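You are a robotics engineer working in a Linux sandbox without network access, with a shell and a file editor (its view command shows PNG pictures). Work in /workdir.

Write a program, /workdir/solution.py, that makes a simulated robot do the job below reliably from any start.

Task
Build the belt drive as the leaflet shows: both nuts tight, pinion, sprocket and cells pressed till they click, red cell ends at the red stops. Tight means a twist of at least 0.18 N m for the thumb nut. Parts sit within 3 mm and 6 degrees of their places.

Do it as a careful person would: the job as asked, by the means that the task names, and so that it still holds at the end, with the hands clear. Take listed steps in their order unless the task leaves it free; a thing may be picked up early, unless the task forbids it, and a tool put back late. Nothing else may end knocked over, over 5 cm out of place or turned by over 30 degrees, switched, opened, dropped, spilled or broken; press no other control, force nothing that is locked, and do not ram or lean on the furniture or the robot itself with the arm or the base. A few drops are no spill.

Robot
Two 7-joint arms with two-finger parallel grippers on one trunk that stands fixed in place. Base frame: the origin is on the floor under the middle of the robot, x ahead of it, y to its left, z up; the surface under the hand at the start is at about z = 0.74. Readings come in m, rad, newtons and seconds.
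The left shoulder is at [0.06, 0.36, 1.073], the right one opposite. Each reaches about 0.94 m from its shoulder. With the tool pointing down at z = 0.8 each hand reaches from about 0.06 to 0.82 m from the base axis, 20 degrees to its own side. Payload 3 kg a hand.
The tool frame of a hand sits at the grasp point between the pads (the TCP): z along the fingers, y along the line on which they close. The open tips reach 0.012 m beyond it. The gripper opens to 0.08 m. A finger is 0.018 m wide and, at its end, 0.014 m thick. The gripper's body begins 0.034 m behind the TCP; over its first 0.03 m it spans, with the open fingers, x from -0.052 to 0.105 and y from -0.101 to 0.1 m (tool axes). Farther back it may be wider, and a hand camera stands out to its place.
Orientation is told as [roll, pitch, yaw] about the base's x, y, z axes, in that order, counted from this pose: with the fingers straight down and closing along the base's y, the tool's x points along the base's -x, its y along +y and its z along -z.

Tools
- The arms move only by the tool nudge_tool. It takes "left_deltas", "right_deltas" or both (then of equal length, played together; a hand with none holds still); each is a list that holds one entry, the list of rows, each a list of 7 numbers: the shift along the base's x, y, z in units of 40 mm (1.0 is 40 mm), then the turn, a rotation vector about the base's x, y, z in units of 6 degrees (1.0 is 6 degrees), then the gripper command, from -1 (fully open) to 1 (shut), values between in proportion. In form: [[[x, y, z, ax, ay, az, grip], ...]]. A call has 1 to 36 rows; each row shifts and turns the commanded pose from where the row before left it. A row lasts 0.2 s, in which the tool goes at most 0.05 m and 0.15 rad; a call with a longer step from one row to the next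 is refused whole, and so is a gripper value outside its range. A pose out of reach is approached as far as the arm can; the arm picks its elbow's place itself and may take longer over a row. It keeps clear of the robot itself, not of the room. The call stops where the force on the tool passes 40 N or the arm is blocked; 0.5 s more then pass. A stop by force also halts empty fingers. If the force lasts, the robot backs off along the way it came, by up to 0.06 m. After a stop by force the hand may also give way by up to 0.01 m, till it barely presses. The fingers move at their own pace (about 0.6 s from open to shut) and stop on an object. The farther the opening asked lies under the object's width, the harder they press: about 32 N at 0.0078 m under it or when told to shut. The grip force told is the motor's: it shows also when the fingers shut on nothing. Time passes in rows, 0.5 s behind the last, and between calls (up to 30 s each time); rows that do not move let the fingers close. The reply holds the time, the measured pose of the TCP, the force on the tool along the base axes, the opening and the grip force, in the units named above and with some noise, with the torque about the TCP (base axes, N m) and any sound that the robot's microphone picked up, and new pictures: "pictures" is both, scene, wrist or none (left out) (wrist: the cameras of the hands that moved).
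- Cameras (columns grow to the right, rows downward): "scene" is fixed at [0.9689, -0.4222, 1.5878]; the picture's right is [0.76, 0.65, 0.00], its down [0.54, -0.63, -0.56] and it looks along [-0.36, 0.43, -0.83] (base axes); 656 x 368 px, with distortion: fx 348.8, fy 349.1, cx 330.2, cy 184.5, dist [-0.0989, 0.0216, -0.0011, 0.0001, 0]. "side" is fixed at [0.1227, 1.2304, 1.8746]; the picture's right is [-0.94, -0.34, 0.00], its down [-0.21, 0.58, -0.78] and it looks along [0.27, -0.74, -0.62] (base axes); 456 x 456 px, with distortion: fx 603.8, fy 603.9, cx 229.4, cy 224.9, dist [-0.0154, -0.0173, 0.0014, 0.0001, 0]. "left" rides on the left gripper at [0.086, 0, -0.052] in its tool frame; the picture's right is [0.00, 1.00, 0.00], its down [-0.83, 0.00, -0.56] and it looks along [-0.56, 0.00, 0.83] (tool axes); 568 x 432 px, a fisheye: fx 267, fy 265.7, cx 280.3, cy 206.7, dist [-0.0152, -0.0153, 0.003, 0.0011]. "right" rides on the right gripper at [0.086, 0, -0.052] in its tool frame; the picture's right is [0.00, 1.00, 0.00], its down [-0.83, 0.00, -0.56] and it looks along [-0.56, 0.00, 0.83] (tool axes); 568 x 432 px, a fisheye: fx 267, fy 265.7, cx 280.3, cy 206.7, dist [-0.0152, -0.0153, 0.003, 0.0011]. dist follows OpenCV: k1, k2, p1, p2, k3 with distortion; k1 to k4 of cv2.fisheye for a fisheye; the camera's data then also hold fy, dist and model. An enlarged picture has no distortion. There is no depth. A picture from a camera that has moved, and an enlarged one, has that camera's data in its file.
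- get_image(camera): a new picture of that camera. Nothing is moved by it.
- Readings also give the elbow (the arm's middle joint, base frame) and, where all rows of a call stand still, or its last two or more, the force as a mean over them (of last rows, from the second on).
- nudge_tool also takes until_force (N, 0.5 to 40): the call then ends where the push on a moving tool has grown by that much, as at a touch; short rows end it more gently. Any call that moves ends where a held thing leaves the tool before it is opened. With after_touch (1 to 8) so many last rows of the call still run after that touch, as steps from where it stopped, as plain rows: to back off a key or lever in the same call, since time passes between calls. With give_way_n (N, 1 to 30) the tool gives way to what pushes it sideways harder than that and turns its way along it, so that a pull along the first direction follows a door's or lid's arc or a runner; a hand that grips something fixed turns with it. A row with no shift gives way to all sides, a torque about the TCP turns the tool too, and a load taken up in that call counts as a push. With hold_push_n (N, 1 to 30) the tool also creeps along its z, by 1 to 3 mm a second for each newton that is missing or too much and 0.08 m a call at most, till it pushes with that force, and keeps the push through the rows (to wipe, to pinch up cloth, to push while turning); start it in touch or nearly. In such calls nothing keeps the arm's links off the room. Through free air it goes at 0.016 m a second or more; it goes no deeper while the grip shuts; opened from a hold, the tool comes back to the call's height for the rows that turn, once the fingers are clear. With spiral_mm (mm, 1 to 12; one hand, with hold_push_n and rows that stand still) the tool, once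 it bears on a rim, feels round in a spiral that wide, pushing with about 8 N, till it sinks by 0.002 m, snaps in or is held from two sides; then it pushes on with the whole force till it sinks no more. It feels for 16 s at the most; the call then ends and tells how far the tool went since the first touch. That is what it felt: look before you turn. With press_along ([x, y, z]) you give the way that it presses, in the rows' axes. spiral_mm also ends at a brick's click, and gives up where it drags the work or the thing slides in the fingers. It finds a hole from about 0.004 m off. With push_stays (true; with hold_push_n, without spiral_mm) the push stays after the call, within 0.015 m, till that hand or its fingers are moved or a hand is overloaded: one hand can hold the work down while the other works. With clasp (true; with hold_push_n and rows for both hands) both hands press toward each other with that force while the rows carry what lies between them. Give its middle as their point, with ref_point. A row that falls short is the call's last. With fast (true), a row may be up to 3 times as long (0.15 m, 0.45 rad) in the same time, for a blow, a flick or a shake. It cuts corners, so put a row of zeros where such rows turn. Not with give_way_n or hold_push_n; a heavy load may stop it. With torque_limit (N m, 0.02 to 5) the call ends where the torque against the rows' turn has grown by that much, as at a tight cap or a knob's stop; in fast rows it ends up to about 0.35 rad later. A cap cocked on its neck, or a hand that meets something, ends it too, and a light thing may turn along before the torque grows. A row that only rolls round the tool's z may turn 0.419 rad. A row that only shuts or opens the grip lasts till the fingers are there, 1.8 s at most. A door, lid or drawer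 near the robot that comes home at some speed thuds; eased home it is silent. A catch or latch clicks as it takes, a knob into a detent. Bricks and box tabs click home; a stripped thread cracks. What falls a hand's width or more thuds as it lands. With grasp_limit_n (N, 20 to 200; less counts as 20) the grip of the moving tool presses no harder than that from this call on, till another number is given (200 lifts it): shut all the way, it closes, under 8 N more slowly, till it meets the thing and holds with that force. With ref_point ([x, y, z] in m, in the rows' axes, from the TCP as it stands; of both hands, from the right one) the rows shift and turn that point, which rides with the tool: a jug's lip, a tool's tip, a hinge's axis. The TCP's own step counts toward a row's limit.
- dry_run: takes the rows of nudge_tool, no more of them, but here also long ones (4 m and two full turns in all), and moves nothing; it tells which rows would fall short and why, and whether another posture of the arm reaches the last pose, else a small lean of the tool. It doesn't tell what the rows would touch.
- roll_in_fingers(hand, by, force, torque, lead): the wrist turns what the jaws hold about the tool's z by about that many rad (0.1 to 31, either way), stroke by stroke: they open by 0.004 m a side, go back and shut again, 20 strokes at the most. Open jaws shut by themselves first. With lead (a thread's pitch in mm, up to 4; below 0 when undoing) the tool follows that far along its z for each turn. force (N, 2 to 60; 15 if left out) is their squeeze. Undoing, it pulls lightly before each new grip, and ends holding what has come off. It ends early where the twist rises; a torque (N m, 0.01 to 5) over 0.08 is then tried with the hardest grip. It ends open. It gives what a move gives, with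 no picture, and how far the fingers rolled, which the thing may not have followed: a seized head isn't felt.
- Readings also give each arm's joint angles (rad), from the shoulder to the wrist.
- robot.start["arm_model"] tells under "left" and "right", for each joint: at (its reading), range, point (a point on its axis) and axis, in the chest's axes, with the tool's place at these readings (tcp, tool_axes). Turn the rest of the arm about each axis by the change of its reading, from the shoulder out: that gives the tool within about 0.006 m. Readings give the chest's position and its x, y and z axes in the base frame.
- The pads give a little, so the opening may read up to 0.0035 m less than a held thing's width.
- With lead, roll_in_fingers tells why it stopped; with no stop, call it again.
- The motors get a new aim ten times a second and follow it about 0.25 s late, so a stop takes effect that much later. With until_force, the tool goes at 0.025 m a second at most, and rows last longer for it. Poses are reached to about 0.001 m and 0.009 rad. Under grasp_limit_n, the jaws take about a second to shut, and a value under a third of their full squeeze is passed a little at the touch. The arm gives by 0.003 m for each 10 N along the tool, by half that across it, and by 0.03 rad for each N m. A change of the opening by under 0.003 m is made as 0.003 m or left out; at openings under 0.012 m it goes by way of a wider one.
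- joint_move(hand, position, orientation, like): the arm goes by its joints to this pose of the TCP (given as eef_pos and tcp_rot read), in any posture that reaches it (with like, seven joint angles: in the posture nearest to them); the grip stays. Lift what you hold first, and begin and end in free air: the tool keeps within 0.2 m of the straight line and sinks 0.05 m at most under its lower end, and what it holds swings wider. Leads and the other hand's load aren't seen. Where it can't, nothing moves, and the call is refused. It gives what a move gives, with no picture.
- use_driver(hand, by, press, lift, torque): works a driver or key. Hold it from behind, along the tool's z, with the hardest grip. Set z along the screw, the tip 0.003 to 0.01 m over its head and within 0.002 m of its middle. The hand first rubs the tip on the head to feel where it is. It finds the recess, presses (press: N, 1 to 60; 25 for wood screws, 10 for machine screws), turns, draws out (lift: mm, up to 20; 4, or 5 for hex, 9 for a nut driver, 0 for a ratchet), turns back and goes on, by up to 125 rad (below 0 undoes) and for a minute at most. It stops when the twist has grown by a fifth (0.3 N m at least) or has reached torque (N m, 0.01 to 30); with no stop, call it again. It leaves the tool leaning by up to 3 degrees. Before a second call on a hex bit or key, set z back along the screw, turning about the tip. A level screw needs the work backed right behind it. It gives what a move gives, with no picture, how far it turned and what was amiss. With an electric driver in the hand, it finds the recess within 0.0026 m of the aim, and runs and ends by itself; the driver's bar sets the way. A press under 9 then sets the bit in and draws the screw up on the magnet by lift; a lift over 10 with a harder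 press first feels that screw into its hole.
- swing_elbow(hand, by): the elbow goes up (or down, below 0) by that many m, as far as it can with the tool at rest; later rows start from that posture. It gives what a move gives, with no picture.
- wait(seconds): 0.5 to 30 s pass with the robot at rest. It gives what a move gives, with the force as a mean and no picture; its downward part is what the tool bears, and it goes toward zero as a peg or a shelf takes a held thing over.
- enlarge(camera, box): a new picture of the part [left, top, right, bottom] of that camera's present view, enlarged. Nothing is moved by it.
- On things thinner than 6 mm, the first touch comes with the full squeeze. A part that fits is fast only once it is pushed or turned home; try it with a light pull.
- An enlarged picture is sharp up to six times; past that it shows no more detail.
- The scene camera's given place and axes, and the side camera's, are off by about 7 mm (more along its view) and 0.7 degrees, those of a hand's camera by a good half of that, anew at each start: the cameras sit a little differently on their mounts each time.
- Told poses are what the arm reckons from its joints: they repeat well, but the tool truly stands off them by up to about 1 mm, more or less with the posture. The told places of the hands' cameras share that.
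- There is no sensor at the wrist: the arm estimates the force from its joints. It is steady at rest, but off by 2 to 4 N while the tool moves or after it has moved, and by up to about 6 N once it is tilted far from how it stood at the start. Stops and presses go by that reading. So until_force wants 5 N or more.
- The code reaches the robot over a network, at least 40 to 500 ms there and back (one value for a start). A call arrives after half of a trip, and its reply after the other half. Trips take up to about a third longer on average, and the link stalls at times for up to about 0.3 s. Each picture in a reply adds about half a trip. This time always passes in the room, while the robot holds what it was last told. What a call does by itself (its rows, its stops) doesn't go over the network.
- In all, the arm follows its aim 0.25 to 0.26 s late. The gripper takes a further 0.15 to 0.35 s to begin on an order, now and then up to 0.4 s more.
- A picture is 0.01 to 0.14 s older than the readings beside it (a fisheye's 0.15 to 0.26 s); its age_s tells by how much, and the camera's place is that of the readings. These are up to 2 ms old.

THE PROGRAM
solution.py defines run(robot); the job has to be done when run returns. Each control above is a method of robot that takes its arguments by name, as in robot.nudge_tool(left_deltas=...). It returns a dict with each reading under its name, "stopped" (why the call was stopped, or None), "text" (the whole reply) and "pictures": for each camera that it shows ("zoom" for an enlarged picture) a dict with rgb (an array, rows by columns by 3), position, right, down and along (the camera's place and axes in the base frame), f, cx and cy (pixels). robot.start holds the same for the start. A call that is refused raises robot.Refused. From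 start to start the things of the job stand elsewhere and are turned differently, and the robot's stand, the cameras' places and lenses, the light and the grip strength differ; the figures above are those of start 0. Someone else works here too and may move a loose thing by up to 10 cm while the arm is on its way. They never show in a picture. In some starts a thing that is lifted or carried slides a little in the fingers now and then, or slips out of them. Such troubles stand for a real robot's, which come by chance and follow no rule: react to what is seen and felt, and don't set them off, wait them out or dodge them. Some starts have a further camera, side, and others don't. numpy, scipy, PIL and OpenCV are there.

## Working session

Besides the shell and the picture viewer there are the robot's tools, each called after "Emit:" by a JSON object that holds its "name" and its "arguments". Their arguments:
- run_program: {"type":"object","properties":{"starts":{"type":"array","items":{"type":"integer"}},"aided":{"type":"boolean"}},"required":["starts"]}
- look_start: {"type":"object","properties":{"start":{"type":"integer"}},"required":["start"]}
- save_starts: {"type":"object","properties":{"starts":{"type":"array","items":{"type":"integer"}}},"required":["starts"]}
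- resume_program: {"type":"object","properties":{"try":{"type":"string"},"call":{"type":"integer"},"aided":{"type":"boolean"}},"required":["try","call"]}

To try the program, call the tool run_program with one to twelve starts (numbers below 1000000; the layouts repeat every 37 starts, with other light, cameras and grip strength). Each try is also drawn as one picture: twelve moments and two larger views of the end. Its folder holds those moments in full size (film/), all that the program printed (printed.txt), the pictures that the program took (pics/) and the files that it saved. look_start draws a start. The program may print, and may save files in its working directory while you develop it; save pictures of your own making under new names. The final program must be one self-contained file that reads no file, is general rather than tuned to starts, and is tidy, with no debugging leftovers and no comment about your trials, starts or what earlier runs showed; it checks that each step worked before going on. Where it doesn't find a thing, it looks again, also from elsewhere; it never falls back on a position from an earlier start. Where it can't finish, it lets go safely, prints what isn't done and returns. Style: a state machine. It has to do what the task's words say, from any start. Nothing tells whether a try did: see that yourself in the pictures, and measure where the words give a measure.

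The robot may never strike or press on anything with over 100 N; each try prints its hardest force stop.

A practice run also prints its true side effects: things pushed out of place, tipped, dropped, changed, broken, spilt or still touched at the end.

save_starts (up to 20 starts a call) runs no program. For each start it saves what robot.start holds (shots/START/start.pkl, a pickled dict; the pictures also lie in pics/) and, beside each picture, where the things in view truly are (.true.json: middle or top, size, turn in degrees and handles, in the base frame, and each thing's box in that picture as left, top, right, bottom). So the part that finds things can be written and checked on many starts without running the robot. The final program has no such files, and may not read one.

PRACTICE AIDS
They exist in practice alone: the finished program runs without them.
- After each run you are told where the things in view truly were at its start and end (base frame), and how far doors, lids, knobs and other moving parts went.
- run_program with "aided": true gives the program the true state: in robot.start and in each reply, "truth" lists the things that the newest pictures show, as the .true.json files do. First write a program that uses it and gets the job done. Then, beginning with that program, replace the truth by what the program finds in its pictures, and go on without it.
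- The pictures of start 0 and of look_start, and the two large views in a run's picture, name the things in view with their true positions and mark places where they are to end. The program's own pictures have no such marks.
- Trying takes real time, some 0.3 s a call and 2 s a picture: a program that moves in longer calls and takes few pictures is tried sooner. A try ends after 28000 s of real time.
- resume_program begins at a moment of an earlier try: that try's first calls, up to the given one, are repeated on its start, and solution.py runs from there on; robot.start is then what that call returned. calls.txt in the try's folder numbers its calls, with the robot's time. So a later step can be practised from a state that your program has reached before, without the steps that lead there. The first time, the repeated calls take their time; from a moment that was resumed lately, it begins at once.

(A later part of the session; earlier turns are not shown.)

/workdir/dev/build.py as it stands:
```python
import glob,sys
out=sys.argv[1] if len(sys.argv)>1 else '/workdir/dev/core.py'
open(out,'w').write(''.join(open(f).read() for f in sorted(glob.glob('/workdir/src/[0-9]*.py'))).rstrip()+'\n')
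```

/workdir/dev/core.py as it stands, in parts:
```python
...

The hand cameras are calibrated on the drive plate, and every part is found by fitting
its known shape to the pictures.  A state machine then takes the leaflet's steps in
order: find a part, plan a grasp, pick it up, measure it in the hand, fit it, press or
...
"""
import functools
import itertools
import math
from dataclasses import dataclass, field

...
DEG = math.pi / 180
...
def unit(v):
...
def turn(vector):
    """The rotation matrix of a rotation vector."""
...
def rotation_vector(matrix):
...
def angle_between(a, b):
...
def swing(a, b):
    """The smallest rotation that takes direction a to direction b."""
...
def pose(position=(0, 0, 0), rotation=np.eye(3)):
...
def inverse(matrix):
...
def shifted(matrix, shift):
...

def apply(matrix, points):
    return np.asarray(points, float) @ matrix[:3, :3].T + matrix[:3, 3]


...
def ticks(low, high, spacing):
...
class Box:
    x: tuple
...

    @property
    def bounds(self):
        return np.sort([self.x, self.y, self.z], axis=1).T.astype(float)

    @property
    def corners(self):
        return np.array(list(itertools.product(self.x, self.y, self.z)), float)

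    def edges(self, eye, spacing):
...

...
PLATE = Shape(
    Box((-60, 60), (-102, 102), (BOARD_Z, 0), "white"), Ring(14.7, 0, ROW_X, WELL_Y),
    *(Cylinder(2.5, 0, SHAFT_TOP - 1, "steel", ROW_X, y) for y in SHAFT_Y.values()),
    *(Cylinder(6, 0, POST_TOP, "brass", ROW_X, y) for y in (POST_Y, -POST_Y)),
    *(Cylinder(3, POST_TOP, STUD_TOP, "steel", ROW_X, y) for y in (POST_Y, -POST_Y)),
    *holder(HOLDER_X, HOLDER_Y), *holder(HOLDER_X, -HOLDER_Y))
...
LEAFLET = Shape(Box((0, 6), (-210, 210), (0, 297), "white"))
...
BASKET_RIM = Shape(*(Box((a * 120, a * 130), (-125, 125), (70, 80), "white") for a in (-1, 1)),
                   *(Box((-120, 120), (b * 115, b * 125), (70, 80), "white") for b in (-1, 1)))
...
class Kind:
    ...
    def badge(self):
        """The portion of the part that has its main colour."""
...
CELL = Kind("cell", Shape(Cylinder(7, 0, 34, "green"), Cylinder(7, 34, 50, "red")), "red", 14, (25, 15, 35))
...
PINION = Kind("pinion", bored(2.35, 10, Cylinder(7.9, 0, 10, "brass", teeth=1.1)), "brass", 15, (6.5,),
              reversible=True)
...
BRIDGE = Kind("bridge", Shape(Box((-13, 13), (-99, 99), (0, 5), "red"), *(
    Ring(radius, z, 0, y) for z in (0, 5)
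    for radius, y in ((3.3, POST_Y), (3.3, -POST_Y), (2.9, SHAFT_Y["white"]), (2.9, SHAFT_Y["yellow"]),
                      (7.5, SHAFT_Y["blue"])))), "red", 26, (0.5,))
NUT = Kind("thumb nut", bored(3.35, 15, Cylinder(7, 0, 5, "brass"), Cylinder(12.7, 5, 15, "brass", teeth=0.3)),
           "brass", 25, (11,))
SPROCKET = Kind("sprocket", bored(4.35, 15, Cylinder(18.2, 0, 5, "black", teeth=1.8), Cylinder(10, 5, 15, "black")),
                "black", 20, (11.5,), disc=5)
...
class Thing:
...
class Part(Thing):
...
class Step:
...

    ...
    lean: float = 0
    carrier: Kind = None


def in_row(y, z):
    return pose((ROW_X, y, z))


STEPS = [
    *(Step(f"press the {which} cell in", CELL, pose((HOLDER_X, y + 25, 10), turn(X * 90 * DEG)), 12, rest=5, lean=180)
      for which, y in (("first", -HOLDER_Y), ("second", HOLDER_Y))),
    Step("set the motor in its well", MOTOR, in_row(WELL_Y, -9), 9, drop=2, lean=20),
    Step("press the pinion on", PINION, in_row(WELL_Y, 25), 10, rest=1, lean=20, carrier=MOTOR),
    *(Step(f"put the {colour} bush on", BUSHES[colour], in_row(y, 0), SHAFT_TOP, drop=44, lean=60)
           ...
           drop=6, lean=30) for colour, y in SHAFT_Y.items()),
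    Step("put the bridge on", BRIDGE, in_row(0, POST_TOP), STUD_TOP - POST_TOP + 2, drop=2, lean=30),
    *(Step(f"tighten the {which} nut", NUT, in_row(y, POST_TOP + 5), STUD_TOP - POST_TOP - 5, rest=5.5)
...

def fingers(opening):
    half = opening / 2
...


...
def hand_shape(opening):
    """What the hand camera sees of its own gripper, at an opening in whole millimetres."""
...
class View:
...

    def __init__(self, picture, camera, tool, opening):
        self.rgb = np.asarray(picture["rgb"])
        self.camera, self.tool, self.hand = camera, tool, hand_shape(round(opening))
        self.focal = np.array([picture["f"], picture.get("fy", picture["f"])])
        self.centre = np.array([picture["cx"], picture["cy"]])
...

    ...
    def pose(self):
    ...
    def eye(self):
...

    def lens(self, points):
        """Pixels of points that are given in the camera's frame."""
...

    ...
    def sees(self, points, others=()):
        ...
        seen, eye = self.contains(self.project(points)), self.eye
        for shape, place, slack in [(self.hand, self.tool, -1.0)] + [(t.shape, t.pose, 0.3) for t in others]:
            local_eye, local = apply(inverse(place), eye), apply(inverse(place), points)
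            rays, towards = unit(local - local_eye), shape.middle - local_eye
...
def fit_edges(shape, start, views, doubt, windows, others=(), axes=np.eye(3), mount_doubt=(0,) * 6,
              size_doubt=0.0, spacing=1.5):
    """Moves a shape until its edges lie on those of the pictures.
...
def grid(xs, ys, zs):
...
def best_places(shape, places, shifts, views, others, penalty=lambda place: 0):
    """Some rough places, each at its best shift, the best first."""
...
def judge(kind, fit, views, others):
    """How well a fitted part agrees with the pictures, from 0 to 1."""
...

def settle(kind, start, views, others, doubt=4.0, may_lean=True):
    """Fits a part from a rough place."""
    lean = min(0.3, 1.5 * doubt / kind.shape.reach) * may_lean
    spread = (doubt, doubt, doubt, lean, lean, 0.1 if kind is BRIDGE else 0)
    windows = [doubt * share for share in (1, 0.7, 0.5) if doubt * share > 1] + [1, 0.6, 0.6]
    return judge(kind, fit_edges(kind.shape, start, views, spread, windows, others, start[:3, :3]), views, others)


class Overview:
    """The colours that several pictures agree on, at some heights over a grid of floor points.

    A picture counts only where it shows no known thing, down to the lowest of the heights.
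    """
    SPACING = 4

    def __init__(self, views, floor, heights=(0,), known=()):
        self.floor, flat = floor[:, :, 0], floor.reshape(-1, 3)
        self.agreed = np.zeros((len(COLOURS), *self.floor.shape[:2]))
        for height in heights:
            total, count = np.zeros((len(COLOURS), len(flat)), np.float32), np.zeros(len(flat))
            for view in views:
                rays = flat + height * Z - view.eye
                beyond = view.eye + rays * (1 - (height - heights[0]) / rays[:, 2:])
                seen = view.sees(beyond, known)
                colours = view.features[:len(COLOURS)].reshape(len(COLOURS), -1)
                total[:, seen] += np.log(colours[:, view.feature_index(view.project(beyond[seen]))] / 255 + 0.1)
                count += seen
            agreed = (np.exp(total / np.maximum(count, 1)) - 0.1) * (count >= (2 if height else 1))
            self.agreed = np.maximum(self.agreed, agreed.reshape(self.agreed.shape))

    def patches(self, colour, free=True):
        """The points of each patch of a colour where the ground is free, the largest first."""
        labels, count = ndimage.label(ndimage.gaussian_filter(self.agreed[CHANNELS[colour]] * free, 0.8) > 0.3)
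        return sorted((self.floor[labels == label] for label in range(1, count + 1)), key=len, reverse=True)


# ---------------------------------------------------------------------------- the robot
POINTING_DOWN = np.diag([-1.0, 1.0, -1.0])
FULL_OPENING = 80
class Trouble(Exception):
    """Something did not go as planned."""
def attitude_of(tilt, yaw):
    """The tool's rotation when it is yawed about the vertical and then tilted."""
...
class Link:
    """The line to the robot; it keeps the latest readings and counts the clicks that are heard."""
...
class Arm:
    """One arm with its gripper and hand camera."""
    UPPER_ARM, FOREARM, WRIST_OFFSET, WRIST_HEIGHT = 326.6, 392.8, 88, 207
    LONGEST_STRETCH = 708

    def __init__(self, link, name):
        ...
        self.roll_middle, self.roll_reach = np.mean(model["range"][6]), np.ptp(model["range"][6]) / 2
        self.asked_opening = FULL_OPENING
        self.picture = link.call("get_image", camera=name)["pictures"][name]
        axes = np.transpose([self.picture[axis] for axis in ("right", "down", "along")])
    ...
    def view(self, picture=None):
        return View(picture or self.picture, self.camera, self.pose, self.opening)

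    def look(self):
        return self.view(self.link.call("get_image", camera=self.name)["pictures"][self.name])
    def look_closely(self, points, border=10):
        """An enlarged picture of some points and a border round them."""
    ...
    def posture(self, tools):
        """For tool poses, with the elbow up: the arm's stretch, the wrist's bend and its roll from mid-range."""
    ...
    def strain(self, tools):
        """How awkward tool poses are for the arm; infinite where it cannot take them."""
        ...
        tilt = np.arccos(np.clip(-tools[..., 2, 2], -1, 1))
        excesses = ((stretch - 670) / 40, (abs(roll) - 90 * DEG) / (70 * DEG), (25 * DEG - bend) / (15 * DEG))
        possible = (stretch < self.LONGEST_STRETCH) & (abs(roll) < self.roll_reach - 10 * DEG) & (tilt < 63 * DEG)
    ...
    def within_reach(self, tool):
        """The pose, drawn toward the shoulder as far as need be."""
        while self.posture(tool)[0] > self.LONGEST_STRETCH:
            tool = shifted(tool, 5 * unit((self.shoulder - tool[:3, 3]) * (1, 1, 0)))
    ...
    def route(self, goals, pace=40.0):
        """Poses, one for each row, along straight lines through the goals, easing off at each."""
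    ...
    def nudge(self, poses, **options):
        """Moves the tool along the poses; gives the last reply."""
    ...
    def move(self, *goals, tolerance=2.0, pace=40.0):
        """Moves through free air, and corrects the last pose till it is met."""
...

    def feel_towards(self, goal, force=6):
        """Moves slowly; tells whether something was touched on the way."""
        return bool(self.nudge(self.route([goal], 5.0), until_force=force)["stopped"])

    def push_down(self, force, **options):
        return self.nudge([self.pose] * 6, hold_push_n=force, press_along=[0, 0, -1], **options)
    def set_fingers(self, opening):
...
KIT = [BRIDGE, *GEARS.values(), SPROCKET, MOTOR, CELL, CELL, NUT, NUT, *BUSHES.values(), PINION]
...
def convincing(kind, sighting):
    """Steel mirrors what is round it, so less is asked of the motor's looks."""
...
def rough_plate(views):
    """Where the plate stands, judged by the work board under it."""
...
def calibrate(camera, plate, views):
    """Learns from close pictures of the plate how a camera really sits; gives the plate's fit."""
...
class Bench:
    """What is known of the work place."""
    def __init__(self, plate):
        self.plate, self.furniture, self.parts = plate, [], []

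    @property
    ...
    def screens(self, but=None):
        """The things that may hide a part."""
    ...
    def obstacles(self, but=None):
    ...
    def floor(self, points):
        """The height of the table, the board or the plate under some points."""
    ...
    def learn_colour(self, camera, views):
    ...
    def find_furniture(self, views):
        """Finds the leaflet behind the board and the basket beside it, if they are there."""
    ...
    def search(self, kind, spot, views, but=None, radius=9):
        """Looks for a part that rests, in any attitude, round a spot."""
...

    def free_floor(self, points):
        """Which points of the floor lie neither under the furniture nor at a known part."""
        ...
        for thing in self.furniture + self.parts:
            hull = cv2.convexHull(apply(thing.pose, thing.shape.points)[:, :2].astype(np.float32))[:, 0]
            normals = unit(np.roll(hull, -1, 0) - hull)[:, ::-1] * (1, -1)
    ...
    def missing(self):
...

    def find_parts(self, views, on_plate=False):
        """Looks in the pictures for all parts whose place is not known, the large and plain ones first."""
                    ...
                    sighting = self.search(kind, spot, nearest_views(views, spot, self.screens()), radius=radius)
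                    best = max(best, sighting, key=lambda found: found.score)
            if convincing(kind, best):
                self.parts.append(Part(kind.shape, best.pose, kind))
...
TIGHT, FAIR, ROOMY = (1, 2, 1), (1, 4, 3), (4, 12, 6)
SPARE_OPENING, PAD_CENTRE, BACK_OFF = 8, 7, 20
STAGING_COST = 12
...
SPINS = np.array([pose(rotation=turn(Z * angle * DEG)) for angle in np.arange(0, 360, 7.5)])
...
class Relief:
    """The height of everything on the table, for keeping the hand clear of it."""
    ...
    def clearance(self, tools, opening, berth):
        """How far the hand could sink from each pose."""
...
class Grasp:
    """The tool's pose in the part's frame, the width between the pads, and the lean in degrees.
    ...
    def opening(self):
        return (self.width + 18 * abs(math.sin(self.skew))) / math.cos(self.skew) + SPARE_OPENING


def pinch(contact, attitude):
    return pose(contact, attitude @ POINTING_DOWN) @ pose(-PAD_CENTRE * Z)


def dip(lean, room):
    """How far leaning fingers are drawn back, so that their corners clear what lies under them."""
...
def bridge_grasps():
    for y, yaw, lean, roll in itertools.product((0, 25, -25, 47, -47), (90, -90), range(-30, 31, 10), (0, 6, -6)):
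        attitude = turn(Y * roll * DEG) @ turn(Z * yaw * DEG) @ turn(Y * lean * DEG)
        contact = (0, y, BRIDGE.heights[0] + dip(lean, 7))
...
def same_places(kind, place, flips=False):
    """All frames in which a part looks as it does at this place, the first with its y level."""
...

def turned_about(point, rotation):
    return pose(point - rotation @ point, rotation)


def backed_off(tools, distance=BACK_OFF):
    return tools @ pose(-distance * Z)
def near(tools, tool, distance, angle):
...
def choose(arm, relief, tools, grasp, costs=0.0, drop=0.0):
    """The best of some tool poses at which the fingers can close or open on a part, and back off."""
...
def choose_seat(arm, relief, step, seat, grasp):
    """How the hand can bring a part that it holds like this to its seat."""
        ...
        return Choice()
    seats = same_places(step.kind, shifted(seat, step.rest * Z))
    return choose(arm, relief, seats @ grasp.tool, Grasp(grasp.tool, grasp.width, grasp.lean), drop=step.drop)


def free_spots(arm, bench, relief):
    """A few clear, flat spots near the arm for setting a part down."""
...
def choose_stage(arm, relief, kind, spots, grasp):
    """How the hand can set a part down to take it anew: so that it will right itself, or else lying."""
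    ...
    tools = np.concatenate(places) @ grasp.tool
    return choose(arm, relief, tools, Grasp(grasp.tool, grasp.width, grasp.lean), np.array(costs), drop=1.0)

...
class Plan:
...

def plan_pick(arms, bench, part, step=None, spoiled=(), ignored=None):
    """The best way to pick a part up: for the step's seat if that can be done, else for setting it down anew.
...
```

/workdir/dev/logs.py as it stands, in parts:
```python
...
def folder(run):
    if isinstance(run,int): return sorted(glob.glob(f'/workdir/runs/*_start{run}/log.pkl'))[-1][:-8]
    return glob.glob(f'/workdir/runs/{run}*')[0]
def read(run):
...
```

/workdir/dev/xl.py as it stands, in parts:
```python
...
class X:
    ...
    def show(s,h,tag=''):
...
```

View /tmp/a.png

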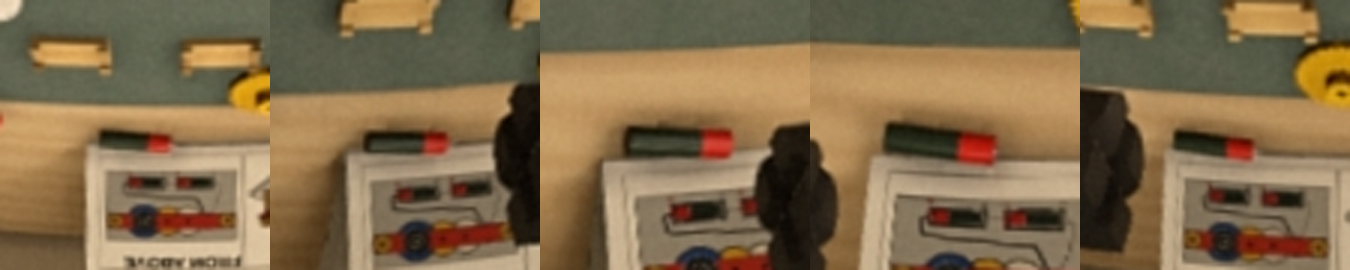

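```bash
cd /workdir && cat > dev/ed.py <<'E'
def sub(f,a,b):
    f='/workdir/src/'+f; import glob; f=glob.glob(f+'*')[0]
    s=open(f).read(); assert s.count(a)==1,(f,a,s.count(a)); open(f,'w').write(s.replace(a,b))
E
cd dev && python3 - <<'E'
from ed import sub
sub('00','import functools','import copy\nimport functools')
sub('00','from dataclasses import dataclass, field','from dataclasses import dataclass, field, replace')
sub('10','''def apply(matrix''','''def turned_about(point, rotation):
    return pose(point - rotation @ point, rotation)


def apply(matrix''')
sub('60','''def turned_about(point, rotation):
    return pose(point - rotation @ point, rotation)


''','')
sub('20','''    @property
    def middle(self):
        return apply(self.pose, self.shape.middle)
''','''    @property
    def middle(self):
        return apply(self.pose, self.shape.middle)

    @property
    def points(self):
        return apply(self.pose, self.shape.points)
''')
sub('20','''    carrier: Kind = None
''','''    carrier: Kind = None

    @property
    def clicks(self):
        return self.kind in (CELL, PINION, SPROCKET)
''')
sub('20','drop=2, lean=30)','drop=2, lean=50)')
# views with a load
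sub('30','''    def __init__(self, picture, camera, tool, opening):
        self.rgb = np.asarray(picture["rgb"])
        self.camera, self.tool, self.hand = camera, tool, hand_shape(round(opening))
''','''    def __init__(self, picture, camera, tool, opening, load=None):
        self.rgb = np.asarray(picture["rgb"])
        self.camera, self.tool, self.hand = camera, tool, hand_shape(round(opening))
        self.loads = [Thing(load.shape, tool @ load.pose)] if load else []
''')
sub('30','''    def lens(self, points):''','''    def from_the_hand(self):
        """The same picture in the tool's frame, for looking at the load."""
        view = copy.copy(self)
        view.tool, view.loads = pose(), []
        return view

    def lens(self, points):''')
sub('30','''        for shape, place, slack in [(self.hand, self.tool, -1.0)] + [(t.shape, t.pose, 0.3) for t in others]:
''','''        screens = [(Thing(self.hand, self.tool), -1.0), *((load, -2.0) for load in self.loads)]
        for screen, slack in screens + [(thing, 0.3) for thing in others]:
            shape, place = screen.shape, screen.pose
''')
sub('45','''def settle(kind, start, views, others, doubt=4.0, may_lean=True):
    """Fits a part from a rough place."""
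    lean = min(0.3, 1.5 * doubt / kind.shape.reach) * may_lean
    spread = (doubt, doubt, doubt, lean, lean, 0.1 if kind is BRIDGE else 0)
    windows = [doubt * share for share in (1, 0.7, 0.5) if doubt * share > 1] + [1, 0.6, 0.6]
    return judge(kind, fit_edges(kind.shape, start, views, spread, windows, others, start[:3, :3]), views, others)
''','''def settle(kind, start, views, others, doubt=4.0, may_lean=True):
    """Fits a part from a rough place."""
    angle = min(0.3, 1.5 * doubt / kind.shape.reach)
    turns = (angle, angle, angle * (kind is BRIDGE)) if may_lean else (0, 0, angle)
    windows = [doubt * share for share in (1, 0.7, 0.5) if doubt * share > 1] + [1, 0.6, 0.6]
    fit = fit_edges(kind.shape, start, views, (doubt, doubt, doubt, *turns), windows, others,
                    start[:3, :3] if may_lean else np.eye(3))
    return judge(kind, fit, views, others)


def levelled(kind, sighting, views, others):
    """The part set upright or lying flat, if the pictures agree with that as well."""
    axis = sighting.pose[:3, 2]
    level = np.sign(axis[2]) * Z if abs(axis[2]) > 0.7 else unit(axis * (1, 1, 0))
    if angle_between(axis, level) > min(10 * DEG, 3 / kind.shape.reach):
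        return sighting
    start = turned_about(apply(sighting.pose, kind.shape.middle), swing(axis, level)) @ sighting.pose
    trial = settle(kind, start, views, others, 1.5, may_lean=False)
    return trial if trial.score > sighting.score - 0.06 else sighting


def find_in_hand(kind, expected, views, sure_of_lean):
    """Where a part sits between the pads: about where it was taken, unless it has slid or turned."""
    views = [view.from_the_hand() for view in views]
    lean = 0.004 if sure_of_lean else 0.04
    fit = fit_edges(kind.shape, expected, views, (0.3, 0.5, 0.3, 0.004, lean, 0.004), (1.5, 1, 0.6, 0.6),
                    size_doubt=0.02 * (kind is not BRIDGE))
    kept = judge(kind, fit, views, ())
    angles = np.arange(-50, 51, 10) * DEG * min(1, 25 / kind.shape.reach)
    places = [turned_about(PAD_CENTRE * Z, turn(Y * angle)) @ expected for angle in angles]
    shifts = grid(ticks(-9, 9, 1.5), [0], ticks(-6, 15, 1.5)).reshape(-1, 3)
    angle = min(0.15, 3 / kind.shape.reach)
    slid = max((judge(kind, fit_edges(kind.shape, start, views, (2, 0.5, 2, 0.01, angle, 0.01), (2, 1.5, 1, 0.6, 0.6)), views, ())
                for start in best_places(kind.shape, places, shifts, views, ())[:3]), key=lambda found: found.score)
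    return slid if slid.score > kept.score + 0.06 else kept
''')
sub('20','''def fingers(opening):''','''PAD_CENTRE = 7


def fingers(opening):''')
sub('60','SPARE_OPENING, PAD_CENTRE, BACK_OFF = 8, 7, 20','SPARE_OPENING, BACK_OFF = 8, 20')
sub('60','''    for y, yaw, lean, roll in itertools.product((0, 25, -25, 47, -47), (90, -90), range(-30, 31, 10), (0, 6, -6)):
        attitude''','''    for y, yaw, lean, roll in itertools.product((0, 47, -47, 88, -88), (90, -90), range(-50, 51, 10), (0, 6, -6)):
        attitude''')
sub('60','''    seats = same_places(step.kind, shifted(seat, step.rest * Z))
    return choose(arm, relief, seats @ grasp.tool, Grasp(grasp.tool, grasp.width, grasp.lean), drop=step.drop)
''','''    tools = same_places(step.kind, shifted(seat, step.rest * Z)) @ grasp.tool
    costs = 1.0 * ~near(tools, arm.pose, math.inf, 5 * DEG) if arm.load else 0.0
    return choose(arm, relief, tools, replace(grasp, skew=0), costs, step.drop)
''')
sub('60','Grasp(grasp.tool, grasp.width, grasp.lean), np.array(costs)','replace(grasp, skew=0), np.array(costs)')
sub('50','LONGEST_STRETCH = 708','LONGEST_STRETCH = 713')
sub('50','excesses = ((stretch - 670) / 40, (abs','excesses = ((stretch - 670) / 40, (stretch - 700) / 8, (abs')
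sub('50','''        self.asked_opening = FULL_OPENING
''','''        self.asked_opening, self.load = FULL_OPENING, None
        self.home = pose((400, 400 * self.side, 1020), POINTING_DOWN)
''')
sub('50','self.pose, self.opening)\n\n    def look(','self.pose, self.opening, self.load)\n\n    def look(')
sub('50','''        while self.posture(tool)[0] > self.LONGEST_STRETCH:''','''        while self.posture(tool)[0] > self.LONGEST_STRETCH - 5:''')
sub('50','''    def feel_towards(self, goal, force=6):
        """Moves slowly; tells whether something was touched on the way."""
        return bool(self.nudge(self.route([goal], 5.0), until_force=force)["stopped"])
''','''    def feel_towards(self, *goals, pace=5.0):
        """Moves slowly; tells whether something was touched on the way."""
        return bool(self.nudge(self.route(goals, pace), until_force=7)["stopped"])
''')
sub('55','''            if convincing(kind, best):''','''            if convincing(kind, best):''')
sub('55','''                    best = max(best, sighting, key=lambda found: found.score)
''','''                    middle = apply(sighting.pose, kind.shape.middle)
                    if all(np.linalg.norm(middle - part.middle) > 9 for part in self.parts):
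                        best = max(best, sighting, key=lambda found: found.score)
''')
sub('55','apply(thing.pose, thing.shape.points)[:, :2]','thing.points[:, :2]')
sub('55','''    def free_floor(self, points):''','''    def find_again(self, part, views):
        """Looks closely for a part at and round its last known place."""
        others = self.screens(but=part)
        kept = settle(part.kind, part.pose, views, others)
        if kept.score < 0.8:
            found = self.search(part.kind, apply(part.pose, part.kind.badge.middle), views, but=part)
            kept = found if found.score > kept.score + 0.02 else kept
        return levelled(part.kind, settle(part.kind, kept.pose, views, others, 1.5), views, others)

    def find_on_seat(self, step, seat, views):
        """Looks for a part on its seat, or caught above it."""
        kind, others = step.kind, self.screens()
        seated = settle(kind, seat, views, others, 1.5, may_lean=False)
        above = best_places(kind.shape, [shifted(seat, z * Z) for z in ticks(0, step.guide + 2, 3)], np.zeros((1, 3)),
                            views, others)
        caught = max((settle(kind, start, views, others, 3.0) for start in above[:2]), key=lambda found: found.score)
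        return caught if caught.score > seated.score + 0.06 else seated

    def free_floor(self, points):''')
E
cd .. && cat > src/65_pilot.py <<'E'
class Pilot:
    """Takes the hands over the bench without touching anything."""

    def __init__(self, arms, bench):
        self.arms, self.bench = arms, bench

    def relief(self, but=None):
        return Relief(self.bench.obstacles(but), self.bench.table)

    def headroom(self, arm, tools):
        """How far the hand and its load could sink from the worst of some poses."""
        relief, tools = self.relief(), np.array(tools)
        gaps = [relief.clearance(tools, opening, ROOMY) for opening in ticks(*sorted((arm.opening, arm.asked_opening)), 30)]
        if arm.load:
            gaps.append(relief.gaps(tools @ arm.load.pose, arm.load.shape.points, ROOMY[0]))
        return np.min(gaps)

    def hover(self, arm, tool):
        """The pose, raised till the hand and its load are well clear of everything."""
        return shifted(tool, max(0, 5 - self.headroom(arm, [tool])) * Z)

    def fly(self, arm, goal, tolerance=2.0):
        """Up, across and down to a pose in free air."""
        def raised(tool, level):
            return shifted(tool, max(0, level - tool[2, 3]) * Z)

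        start = arm.pose
        level = min(start[2, 3], goal[2, 3])
        if not near(start, goal, 90, 20 * DEG):
            level = max(level, self.bench.plate[2, 3] + 80)
        across = [shifted(tool, (level - tool[2, 3]) * Z) for tool in arm.route([goal], pace=15)]
        level += max(0, 4 - self.headroom(arm, across))
        corners = [raised(tool, level) for tool in (start, goal) if tool[2, 3] < level - 0.5]
        arm.move(*corners, goal, tolerance=tolerance)

    def park(self, arm):
        if arm.miss(arm.home) > 20:
            self.fly(arm, arm.home, tolerance=10)

    def travel(self, arm, goal, tolerance=2.0):
        for other in self.arms:
            if other is not arm:
                self.park(other)
        self.fly(arm, goal, tolerance)

    def approach(self, arm, *goals):
        """Comes down on the first goal from above and feels its way on; tells whether it touched something."""
        self.travel(arm, self.hover(arm, goals[0]), tolerance=0.8)
        return arm.feel_towards(*goals)

    def vantage_pair(self, arm, tool):
        """Two poses with the same attitude for measuring from: one off to the side, and one at the pose given."""
        def awkwardness(option):
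            return option[2, 3] / 20 + min(arm.strain(option), 50)

        sideways = unit(tool[:3, 1] * (1, 1, 0))
        options = [self.hover(arm, arm.within_reach(shifted(tool, 20 * Z + side * 55 * sideways))) for side in (-1, 1)]
        return [min(options, key=awkwardness), self.hover(arm, tool)]

    def close_views(self, arm, vantages, points):
        views = []
        for vantage in vantages:
            self.travel(arm, vantage)
            views.append(arm.look_closely(points))
        return views

    def wide_views(self, arm, vantages):
        views = []
        for vantage in vantages:
            self.travel(arm, self.hover(arm, arm.within_reach(vantage)), tolerance=8)
            views.append(arm.look())
        return views


E
cat > src/70_job.py <<'E'
# --------------------------------------------------------------------- the state machine

# Places of the left hand, as x and y from the plate's middle, height, pitch and yaw in degrees.
SURVEY = [(-200, 200, 960, 0, 0), (-80, 340, 960, 0, 0), (60, 320, 950, 12, 0), (70, 150, 950, 12, 0), (-90, 100, 970, 0, 0)]
CALIBRATION = [(-90, 100, 970, 0, 0), (20, 60, 900, 0, -75), (-10, 0, 880, -20, 0), (20, 0, 920, 22, 0), (20, -60, 900, 0, 75)]
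SECOND_SURVEY = [(-280, 60, 930, 0, 0), (-200, 330, 930, 0, 30), (20, 380, 930, 0, -40), (110, 230, 900, 25, 0),
                 (90, 40, 910, 25, 0), (-20, 60, 920, 0, -70), (-40, 0, 900, -15, 0)]
MOST_ATTEMPTS = 12
NUT_TORQUE, NUT_PITCH = 0.27, 1.0


def vantage(arm, origin, x, y, height, pitch, yaw):
    """A pose over a point; the right hand's is the mirror image of the left hand's."""
    return pose((origin[0] + x, origin[1] + arm.side * y, height), attitude_of(Y * pitch * DEG, arm.side * yaw * DEG))


class Job:
    """Each state is a method that gives the next one."""

    def __init__(self, robot):
        self.link = Link(robot)
        self.arms = [Arm(self.link, name) for name in ("left", "right")]
        self.bench = self.pilot = None
        self.steps = list(STEPS)
        self.start_step()

    def start_step(self):
        self.attempts, self.searches, self.spoiled = 0, 0, []
        self.plan, self.last_seen, self.clicks_before = Plan(), None, self.link.clicks

    @property
    def step(self):
        return self.steps[0]

    @property
    def arm(self):
        return self.plan.arm

    @property
    def clicked(self):
        return self.link.clicks > self.clicks_before

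    def run(self, state):
        while state:
            try:
                state = state()
            except Trouble as trouble:
                print(f"Trouble in '{state.__name__}': {trouble}.")
                self.attempts += 1
                if state == self.finish:
                    return
                state = self.recover if self.attempts <= MOST_ATTEMPTS else self.finish

    # Finding things

    def find_plate(self):
        for place in ((560, 170, 1020), (620, 230, 1100), (470, 200, 1080)):
            views = []
            for arm in self.arms:
                arm.move(vantage(arm, (0, 0), *place, 0, 0))
                views.append(arm.look())
            plate = rough_plate(views)
            if plate is not None:
                self.bench = Bench(plate)
                self.pilot = Pilot(self.arms, self.bench)
                return self.survey
        print("The work board is not to be seen.")
        return self.finish

    def survey(self):
        """Calibrates both cameras on the plate, and finds the furniture and the parts."""
        bench, plates, views = self.bench, [], {}
        for arm in self.arms:
            origin = bench.plate[:3, 3]
            views[arm] = self.pilot.wide_views(arm, [vantage(arm, origin, *place) for place in SURVEY])
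            vantages = [arm.within_reach(vantage(arm, origin, *place)) for place in CALIBRATION]
            fit = calibrate(arm.camera, bench.plate, self.pilot.close_views(arm, vantages, Thing(PLATE, bench.plate).points))
            bench.plate = fit.pose
            bench.learn_colour(arm.camera, views[arm])
            plates.append(fit.pose)
        difference = inverse(plates[0]) @ plates[1]
        if np.linalg.norm(difference[:3, 3]) > 4:
            raise Trouble("the two cameras disagree about the plate")
        bench.plate = plates[0] @ pose(difference[:3, 3] / 2, turn(rotation_vector(difference[:3, :3]) / 2))
        bench.find_furniture([view for arm in self.arms for view in views[arm][1:3]])
        bench.find_parts([view for arm in self.arms for view in views[arm]])
        bench.surveyed = True
        return self.choose_part

    def search_for_part(self):
        """Looks round the place where the part was last seen, and after that all over the bench."""
        bench, self.searches = self.bench, self.searches + 1
        if self.searches > 4:
            print(f"The {self.step.kind.name} is not to be found.")
            return self.finish
        if self.last_seen is not None:
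            spot, self.last_seen = self.last_seen, None
            arm = self.arm or self.arms[0]
            arm.asked_opening = FULL_OPENING
            places = ((-40, 0, 930, 0, 0), (30, 80, 900, 12, 0), (30, -80, 900, 12, 0))
            views = self.pilot.wide_views(arm, [vantage(arm, spot, *place) for place in places])
        else:
            views, places = [], SURVEY if self.searches % 2 else SECOND_SURVEY
            for arm in self.arms:
                arm.asked_opening = FULL_OPENING
                views += self.pilot.wide_views(arm, [vantage(arm, bench.plate[:3, 3], *place) for place in places])
            bench.parts = [part for part in bench.parts if part.fitted]
        bench.find_parts(views, on_plate=True)
        return self.choose_part

    def lose(self, part):
        self.last_seen = part.middle
        if part in self.bench.parts:
            self.bench.parts.remove(part)
        return self.search_for_part

    # Picking up

    def choose_part(self):
        if not self.steps:
            return self.finish
        parts = [part for part in self.bench.parts if part.kind is self.step.kind and not part.fitted]
        if not parts:
            return self.search_for_part
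        plans = [plan_pick(self.arms, self.bench, part, self.step, self.spoiled) for part in parts]
        self.plan = min(plans, key=lambda plan: plan.cost)
        if self.arm is None:
            print(f"There is no way to take the {self.step.kind.name}.")
            return self.finish
        return self.inspect

    def inspect(self):
        """Measures the part from just above its grasp, and plans anew."""
        arm, part = self.arm, self.plan.part
        arm.asked_opening = FULL_OPENING
        vantages = self.pilot.vantage_pair(arm, backed_off(self.plan.pick, 30))
        sighting = self.bench.find_again(part, self.pilot.close_views(arm, vantages, part.points))
        if not convincing(part.kind, sighting):
            print(f"The {part.kind.name} is no longer where it was.")
            return self.lose(part)
        gap = self.pilot.relief(but=part).gaps(sighting.pose[None], part.shape.points, 1)[0]
        self.arm_error = gap * Z * (abs(gap) < 2.5)
        part.pose, self.searches = shifted(sighting.pose, -self.arm_error), 0
        plan = plan_pick([arm], self.bench, part, self.step, self.spoiled)
        if plan.cost > self.plan.cost + 4 or not near(plan.pick, self.plan.pick, 30, 30 * DEG):
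            self.attempts += 1
            return self.choose_part if self.attempts <= MOST_ATTEMPTS else self.finish
        self.plan = plan
        return self.pick_up

    def pick_up(self):
        arm, part, grasp = self.arm, self.plan.part, self.plan.grasp
        pick = shifted(self.plan.pick, self.arm_error)
        self.spoiled.append(self.plan.pick)
        arm.set_fingers(grasp.opening)
        if self.pilot.approach(arm, backed_off(pick), pick) and arm.miss(pick) > 2.5:
            raise Trouble(f"the hand touched something on its way to the {part.kind.name}")
        if arm.miss(pick) > 0.8:
            arm.move(pick, tolerance=0.8, pace=5)
        arm.set_fingers(0)
        if not grasp.fits(arm.opening):
            raise Trouble(f"the fingers closed to {arm.opening:.1f} mm on the {part.kind.name}")
        self.spoiled.pop()
        self.bench.parts.remove(part)
        miss = (inverse(arm.pose) @ pick)[:3, 3] * (1, 0, 1)
        arm.load = Part(part.shape, shifted(inverse(grasp.tool), miss), part.kind)
        self.was_level = not grasp.skew and min(abs(abs(part.pose[2, 2]) - level) for level in (0, 1)) < 1e-6
        if arm.feel_towards(shifted(arm.pose, 12 * Z)) and arm.feel_towards(shifted(arm.pose, 5 * Z)):
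            raise Trouble(f"the {part.kind.name} does not lift")
        return self.aim

    def held_grasp(self):
        """The grasp as it now is."""
        grasp, load = self.plan.grasp, self.arm.load
        if not grasp.fits(self.arm.opening):
            raise Trouble(f"the {load.kind.name} has left the fingers")
        lean = angle_between(load.pose[:3, 2], -Z) / DEG if math.isfinite(grasp.lean) else math.inf
        return Grasp(inverse(load.pose), grasp.width, lean)

    def set_down(self):
        """Puts the part on a free spot, to take it anew."""
        arm, grasp, relief = self.arm, self.held_grasp(), self.pilot.relief()
        choice = choose_stage(arm, relief, arm.load.kind, free_spots(arm, self.bench, relief), grasp)
        if choice.tool is None:
            raise Trouble(f"there is no way to set the {arm.load.kind.name} down")
        if not self.pilot.approach(arm, shifted(choice.tool, 6 * Z)):
            arm.feel_towards(shifted(choice.tool, (choice.lift - 1) * Z), pace=1.5)
        part = self.let_go()
        if part.pose[2, 2] > 0.7:
            part.pose = turned_about(part.middle, swing(part.pose[:3, 2], Z)) @ part.pose
        part.pose = shifted(part.pose, (self.bench.floor(part.middle) - part.points[:, 2].min()) * Z)
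        self.bench.parts.append(part)
        self.attempts += 1
        return self.choose_part if self.attempts <= MOST_ATTEMPTS else self.finish

    def let_go(self):
        """Opens the fingers a little and backs off; gives the part as it was left."""
        arm, tool = self.arm, self.arm.pose
        part, arm.load = Part(arm.load.shape, tool @ arm.load.pose, arm.load.kind), None
        arm.set_fingers(self.plan.grasp.width + SPARE_OPENING)
        arm.move(backed_off(tool), pace=8)
        return part

    # Fitting

    def aim(self):
        """Measures the part in the hand, and its seat from just above it."""
        arm, step, bench, load = self.arm, self.step, self.bench, self.arm.load
        seat = bench.plate @ step.seat
        choice = choose_seat(arm, self.pilot.relief(), step, seat, self.held_grasp())
        if choice.tool is None:
            return self.set_down
        around = apply(seat, step.kind.shape.points)
        around = np.vstack([around + offset for offset in (step.guide * Z, 25 * X, -25 * X, 25 * Y, -25 * Y)])
        views, close_ups = [], []
        for place in self.pilot.vantage_pair(arm, shifted(choice.tool, (step.guide - step.rest + 12) * Z)):
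            views += self.pilot.close_views(arm, [place], around)
            close_ups.append(arm.look_closely(apply(arm.pose, load.points), border=8))
        load.pose = find_in_hand(load.kind, load.pose, close_ups, self.was_level).pose
        choice = choose_seat(arm, self.pilot.relief(), step, seat, self.held_grasp())
        if choice.tool is None:
            return self.set_down
        self.seat = bench.measure_seat(step, views)
        self.target, self.lift = self.seat @ inverse(seat) @ choice.tool, choice.lift
        return self.insert

    def insert(self):
        """Threads the part on, feeling round for the way in if it stops short."""
        arm, step = self.arm, self.step
        entry, goal = shifted(self.target, (step.guide - step.rest + 4) * Z), shifted(self.target, self.lift * Z)
        self.clicks_before = self.link.clicks
        if not self.pilot.approach(arm, entry):
            arm.move(entry, tolerance=0.3, pace=5)
            threaded = shifted(entry, -min(9, entry[2, 3] - goal[2, 3]) * Z)
            if not arm.feel_towards(threaded, pace=1.2):
                arm.feel_towards(shifted(goal, -0.7 * Z), pace=3)
        self.held_grasp()
        if arm.pose[2, 3] > goal[2, 3] + 2.5:
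            arm.push_down(10, spiral_mm=3)
        if arm.pose[2, 3] > goal[2, 3] + 2.5 and not self.clicked:
            raise Trouble(f"the {step.kind.name} does not go on")
        return self.tighten if step.kind is NUT else self.release

    def release(self):
        if self.step.carrier and not self.clicked:
            self.arm.push_down(20)
        self.let_go()
        return self.press if self.step.clicks and not self.clicked else self.verify

    def press(self):
        """Presses the part home with the fingertips."""
        arm, part = self.arm, Thing(self.step.kind.shape, shifted(self.seat, self.step.rest * Z))
        top = np.array([*part.middle[:2], part.points[:, 2].max()])
        tools = pose(top + 12 * Z, self.seat[:3, :3] @ self.step.seat[:3, :3].T) @ SPINS @ pose(rotation=POINTING_DOWN)
        if self.step.kind is CELL:
            tools = tools[::len(tools) // 2]
        choice = choose(arm, self.pilot.relief(), shifted_all(tools, -self.step.rest * Z), Grasp(None, 0, 0))
        if choice.tool is None:
            raise Trouble(f"there is no way to press the {self.step.kind.name}")
        touch = shifted(choice.tool, self.step.rest * Z)
        self.pilot.travel(arm, self.pilot.hover(arm, shifted(arm.pose, 15 * Z)))
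        arm.set_fingers(4)
        self.pilot.approach(arm, shifted(touch, 12 * Z), shifted(touch, 2 * Z))
        for force in (20, 28):
            if not self.clicked:
                arm.push_down(force)
        arm.move(shifted(arm.pose, 20 * Z), pace=8)
        return self.verify

    def tighten(self):
        arm, goal = self.arm, shifted(self.target, -self.step.rest * Z)
        for _ in range(8):
            reply = self.link.call("roll_in_fingers", hand=arm.name, by=31, lead=NUT_PITCH, torque=NUT_TORQUE)
            if "stopped:" in reply["text"]:
                break
        tight, height = "torque asked for" in reply["text"], arm.pose[2, 3] - goal[2, 3]
        self.let_go()
        if not tight or height > 2.5:
            raise Trouble("the nut did not run home")
        return self.verify

    def verify(self):
        """Checks in pictures that the part sits on its seat."""
        arm, step = self.arm, self.step
        self.pilot.travel(arm, self.pilot.hover(arm, shifted(arm.pose, 12 * Z)))
        arm.asked_opening = FULL_OPENING
        part = Part(step.kind.shape, self.bench.plate @ step.seat, step.kind)
        vantages = self.pilot.vantage_pair(arm, arm.pose)[::-1]
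        sighting = self.bench.find_on_seat(step, self.seat, self.pilot.close_views(arm, vantages, part.points))
        miss = np.linalg.norm(apply(sighting.pose, part.shape.middle) - apply(self.seat, part.shape.middle))
        lean = angle_between(sighting.pose[:3, 2], self.seat[:3, 2])
        if sighting.score > 0.3 and miss < 2.5 and lean < 5 * DEG:
            print(f"Done: {step.title}.")
            part.fitted = True
            self.bench.parts.append(part)
            self.steps.pop(0)
            self.start_step()
            return self.choose_part
        print(f"The {step.kind.name} is not on its seat.")
        self.attempts += 1
        if not convincing(step.kind, sighting):
            return self.lose(part)
        part.pose = sighting.pose
        self.bench.parts.append(part)
        return self.choose_part if self.attempts <= MOST_ATTEMPTS else self.finish

    # When things go wrong

    def recover(self):
        """Gets the hand clear, and goes on with what it holds or else looks for the part."""
        if self.bench is None or not self.bench.surveyed:
            return self.find_plate
        arm = self.arm
        if arm is None:
            return self.choose_part
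        if arm.load and self.plan.grasp.fits(arm.opening):
            self.pilot.fly(arm, self.pilot.hover(arm, shifted(arm.pose, 10 * Z)))
            return self.aim if self.attempts % 3 else self.set_down
        lost, arm.load = arm.load, None
        arm.set_fingers(max(arm.opening, self.plan.grasp.opening))
        arm.move(backed_off(arm.pose), pace=8)
        if lost:
            return self.lose(Thing(lost.shape, arm.pose @ lost.pose))
        return self.choose_part

    def finish(self):
        """Lets go of anything still held, takes the hands away, and tells what is left undone."""
        for step in self.steps:
            print(f"Not done: {step.title}.")
        if self.arm and self.arm.load:
            self.set_down()
        for arm in self.arms:
            if self.pilot:
                self.pilot.park(arm)
        return None


def run(robot):
    job = Job(robot)
    job.run(job.find_plate)
E
cd dev && python3 - <<'E'
from ed import sub
sub('60','''+ SPARE_OPENING


def pinch''','''+ SPARE_OPENING

    def fits(self, opening):
        """Whether shut fingers stand as far apart as they do on the part."""
        return -4 < opening - self.width < 3


def pinch''')
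sub('70','''        tools = pose(top + 12 * Z, self.seat[:3, :3] @ self.step.seat[:3, :3].T) @ SPINS @ pose(rotation=POINTING_DOWN)
''','''        tools = pose(top + (12 - self.step.rest) * Z, self.bench.plate[:3, :3]) @ SPINS @ pose(rotation=POINTING_DOWN)
''')
sub('70','shifted_all(tools, -self.step.rest * Z)','tools')
sub('55','''        self.plate, self.furniture, self.parts = plate, [], []
''','''        self.plate, self.furniture, self.parts, self.surveyed = plate, [], [], False
''')
sub('55','''    def find_on_seat(''','''    def measure_seat(self, step, views):
        """Where a step's seat is for the arm that took these pictures, in its present posture."""
        fit = fit_edges(PLATE, self.plate, views, (1.5, 1.5, 1.5, 0, 0, 0.006), (3, 2, 1, 0.7, 0.7), self.parts)
        plate = fit.pose if fit.support > 0.25 else self.plate
        seat = plate @ step.seat
        for carrier in [part for part in self.parts if part.kind is step.carrier]:
            start = plate @ inverse(self.plate) @ carrier.pose
            fit = fit_edges(carrier.shape, start, views, (0.5, 0.5, 0, 0, 0, 0), (1.5, 1, 0.6), self.screens(but=carrier))
            seat = shifted(seat, fit.pose[:3, 3] - start[:3, 3])
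        return seat

    def find_on_seat(''')
E
cat > rec.py <<'E'


# ---- development only: record everything
import pickle, time, sys, io, os, glob
class Recorder:
    def __init__(s, robot):
        s.robot, s.start, s.Refused, s.n, s.t0 = robot, robot.start, robot.Refused, 0, time.time()
        s.f = open('log.pkl', 'wb'); s.put('start', {}, robot.start)
    def put(s, name, k, r):
        r = dict(r)
        if r.get('pictures'): r['pictures'] = {c: {**p, 'rgb': cv2.imencode('.jpg', np.asarray(p['rgb']), [cv2.IMWRITE_JPEG_QUALITY, 97, cv2.IMWRITE_JPEG_SAMPLING_FACTOR, cv2.IMWRITE_JPEG_SAMPLING_FACTOR_444])[1]} for c, p in r['pictures'].items()}
        pickle.dump((name, k, r, time.time() - s.t0, time.process_time()), s.f); s.f.flush()
    def __getattr__(s, name):
        def call(**k):
            r = getattr(s.robot, name)(**k); s.n += 1; s.put(name, k, r); return r
        return call
def _consts():
    d = {'kind:' + k.name: k for k in KIT}; d.update({'shape:' + k.name: k.shape for k in KIT}); d.update({f'step{i}': s for i, s in enumerate(STEPS)})
    d.update(LEAFLET=LEAFLET, BASKET=BASKET_RIM, PLATE=PLATE)
    d.update({'class:' + n: c for n, c in globals().items() if isinstance(c, type) and c.__module__ == __name__})
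    return d
def freeze(job):
    names = {id(v): k for k, v in _consts().items()}; names[id(job.link.robot)] = 'robot'
    class P(pickle.Pickler):
        def persistent_id(s, o): return names.get(id(o))
    job.link.readings.pop('pictures', None)
    for a in job.arms: a.picture = {**a.picture, 'rgb': np.broadcast_to(np.uint8(0), np.shape(a.picture['rgb']))[:, :, :0]}
    b = io.BytesIO(); P(b).dump(job); return b.getvalue()
def thaw(data, robot):
    d = _consts(); d['robot'] = robot
    class U(pickle.Unpickler):
        def persistent_load(s, k): return d[k]
    return U(io.BytesIO(data)).load()
def _f(v): return '(' + ','.join('%.1f' % x for x in np.ravel(v)) + ')'
def _tilt(T): return angle_between(T[:3, 2], Z) / DEG
def _diff(shape, a, b): return _f(apply(a, shape.middle) - apply(b, shape.middle)) + ' rot' + _f(rotation_vector(a[:3, :3] @ b[:3, :3].T) / DEG)
def spy(owner, name, show):
    get = owner.get if isinstance(owner, dict) else lambda n: getattr(owner, n)
    f = get(name)
    def g(*a, **k):
        r = f(*a, **k); t = show(r, *a, **k)
        if t: print('     ', t, flush=True)
        return r
    if isinstance(owner, dict): owner[name] = g
    else: setattr(owner, name, g)
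def instrument():
    G = globals()
    spy(Bench, 'find_again', lambda r, b, p, v: 'seen %s %.2f at %s tilt %.1f moved %s' % (p.kind.name, r.score, _f(apply(inverse(b.plate) @ r.pose, p.shape.middle)), _tilt(r.pose), _f(apply(r.pose, p.shape.middle) - p.middle)))
    spy(Bench, 'find_on_seat', lambda r, b, st, seat, v: 'seated? %.2f %s' % (r.score, _diff(st.kind.shape, r.pose, seat)))
    spy(Bench, 'measure_seat', lambda r, b, st, v: 'seat ' + _diff(st.kind.shape, r, b.plate @ st.seat))
    spy(Bench, 'find_parts', lambda r, b, *a, **k: 'missing %s' % [k.name for k in b.missing()])
    spy(G, 'find_in_hand', lambda r, k, e, *a: 'in hand %.2f %s' % (r.score, _diff(k.shape, r.pose, e)))
    spy(G, 'calibrate', lambda r, *a: 'plate %s %.2f' % (_f(r.pose[:3, 3]), r.support))
    spy(G, 'plan_pick', lambda r, *a, **k: r.arm and 'plan %s cost %.1f lean %.0f skew %.0f tilt %.0f st %.0f' % (r.arm.name, r.cost, r.grasp.lean, r.grasp.skew / DEG, 180 - _tilt(r.pick), r.arm.posture(r.pick)[0]) or 'no plan')
    spy(Arm, 'feel_towards', lambda r, a, *g, **k: r and 'touch, off by %s' % _f(a.pose[:3, 3] - g[-1][:3, 3]))
    spy(Arm, 'push_down', lambda r, a, f, **k: 'push %s %s z %.1f clicks %d %s' % (f, k, a.pose[2, 3], a.link.clicks, r['stopped'] or ''))
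    out = open('states.pkl', 'wb')
    for name in STATES:
        def wrap(f):
            @functools.wraps(f)
            def g(job):
                rec = job.link.robot
                print('[%d] %s t%.0f' % (rec.n, f.__name__, job.link.readings['time_s']), flush=True)
                pickle.dump((rec.n, f.__name__, freeze(job)), out); out.flush()
                return f(job)
            return g
        setattr(Job, name, wrap(getattr(Job, name)))
STATES = [n for n in 'find_plate survey search_for_part choose_part inspect pick_up set_down aim insert release press tighten verify recover finish make_room rake'.split() if hasattr(Job, n)]
def states(folder):
    f = open(folder + '/states.pkl', 'rb'); out = []
    while True:
        try: out.append(pickle.load(f))
        except Exception: return out
def run(robot):
    rec = Recorder(robot); instrument()
    if RESUME:
        folder, n, name = RESUME[:3]
        data = [d for k, s, d in states(glob.glob('/workdir/runs/' + folder)[0]) if k == n and s == name][-1]
        job = thaw(data, rec); job.link.readings.update(robot.start)
        if len(RESUME) > 3: job.steps = job.steps[:RESUME[3]]
        job.run(getattr(job, name))
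    else:
        job = Job(rec); job.run(job.find_plate)
RESUME = None
E
cat > mk.sh <<'E'
#!/bin/bash
# mk.sh [python line appended]
cd /workdir && python3 dev/build.py && cat dev/core.py dev/rec.py > solution.py && echo "$1" >> solution.py && cat dev/core.py dev/rec.py > dev/full.py && python3 -c "import solution" && echo built
E
chmod +x mk.sh && ./mk.sh; df -h /workdir | tail -1; du -sh /workdir/runs
```

```text
built
/dev/vda        252G  2.6G   79G   4% /
1003M	/workdir/runs
```

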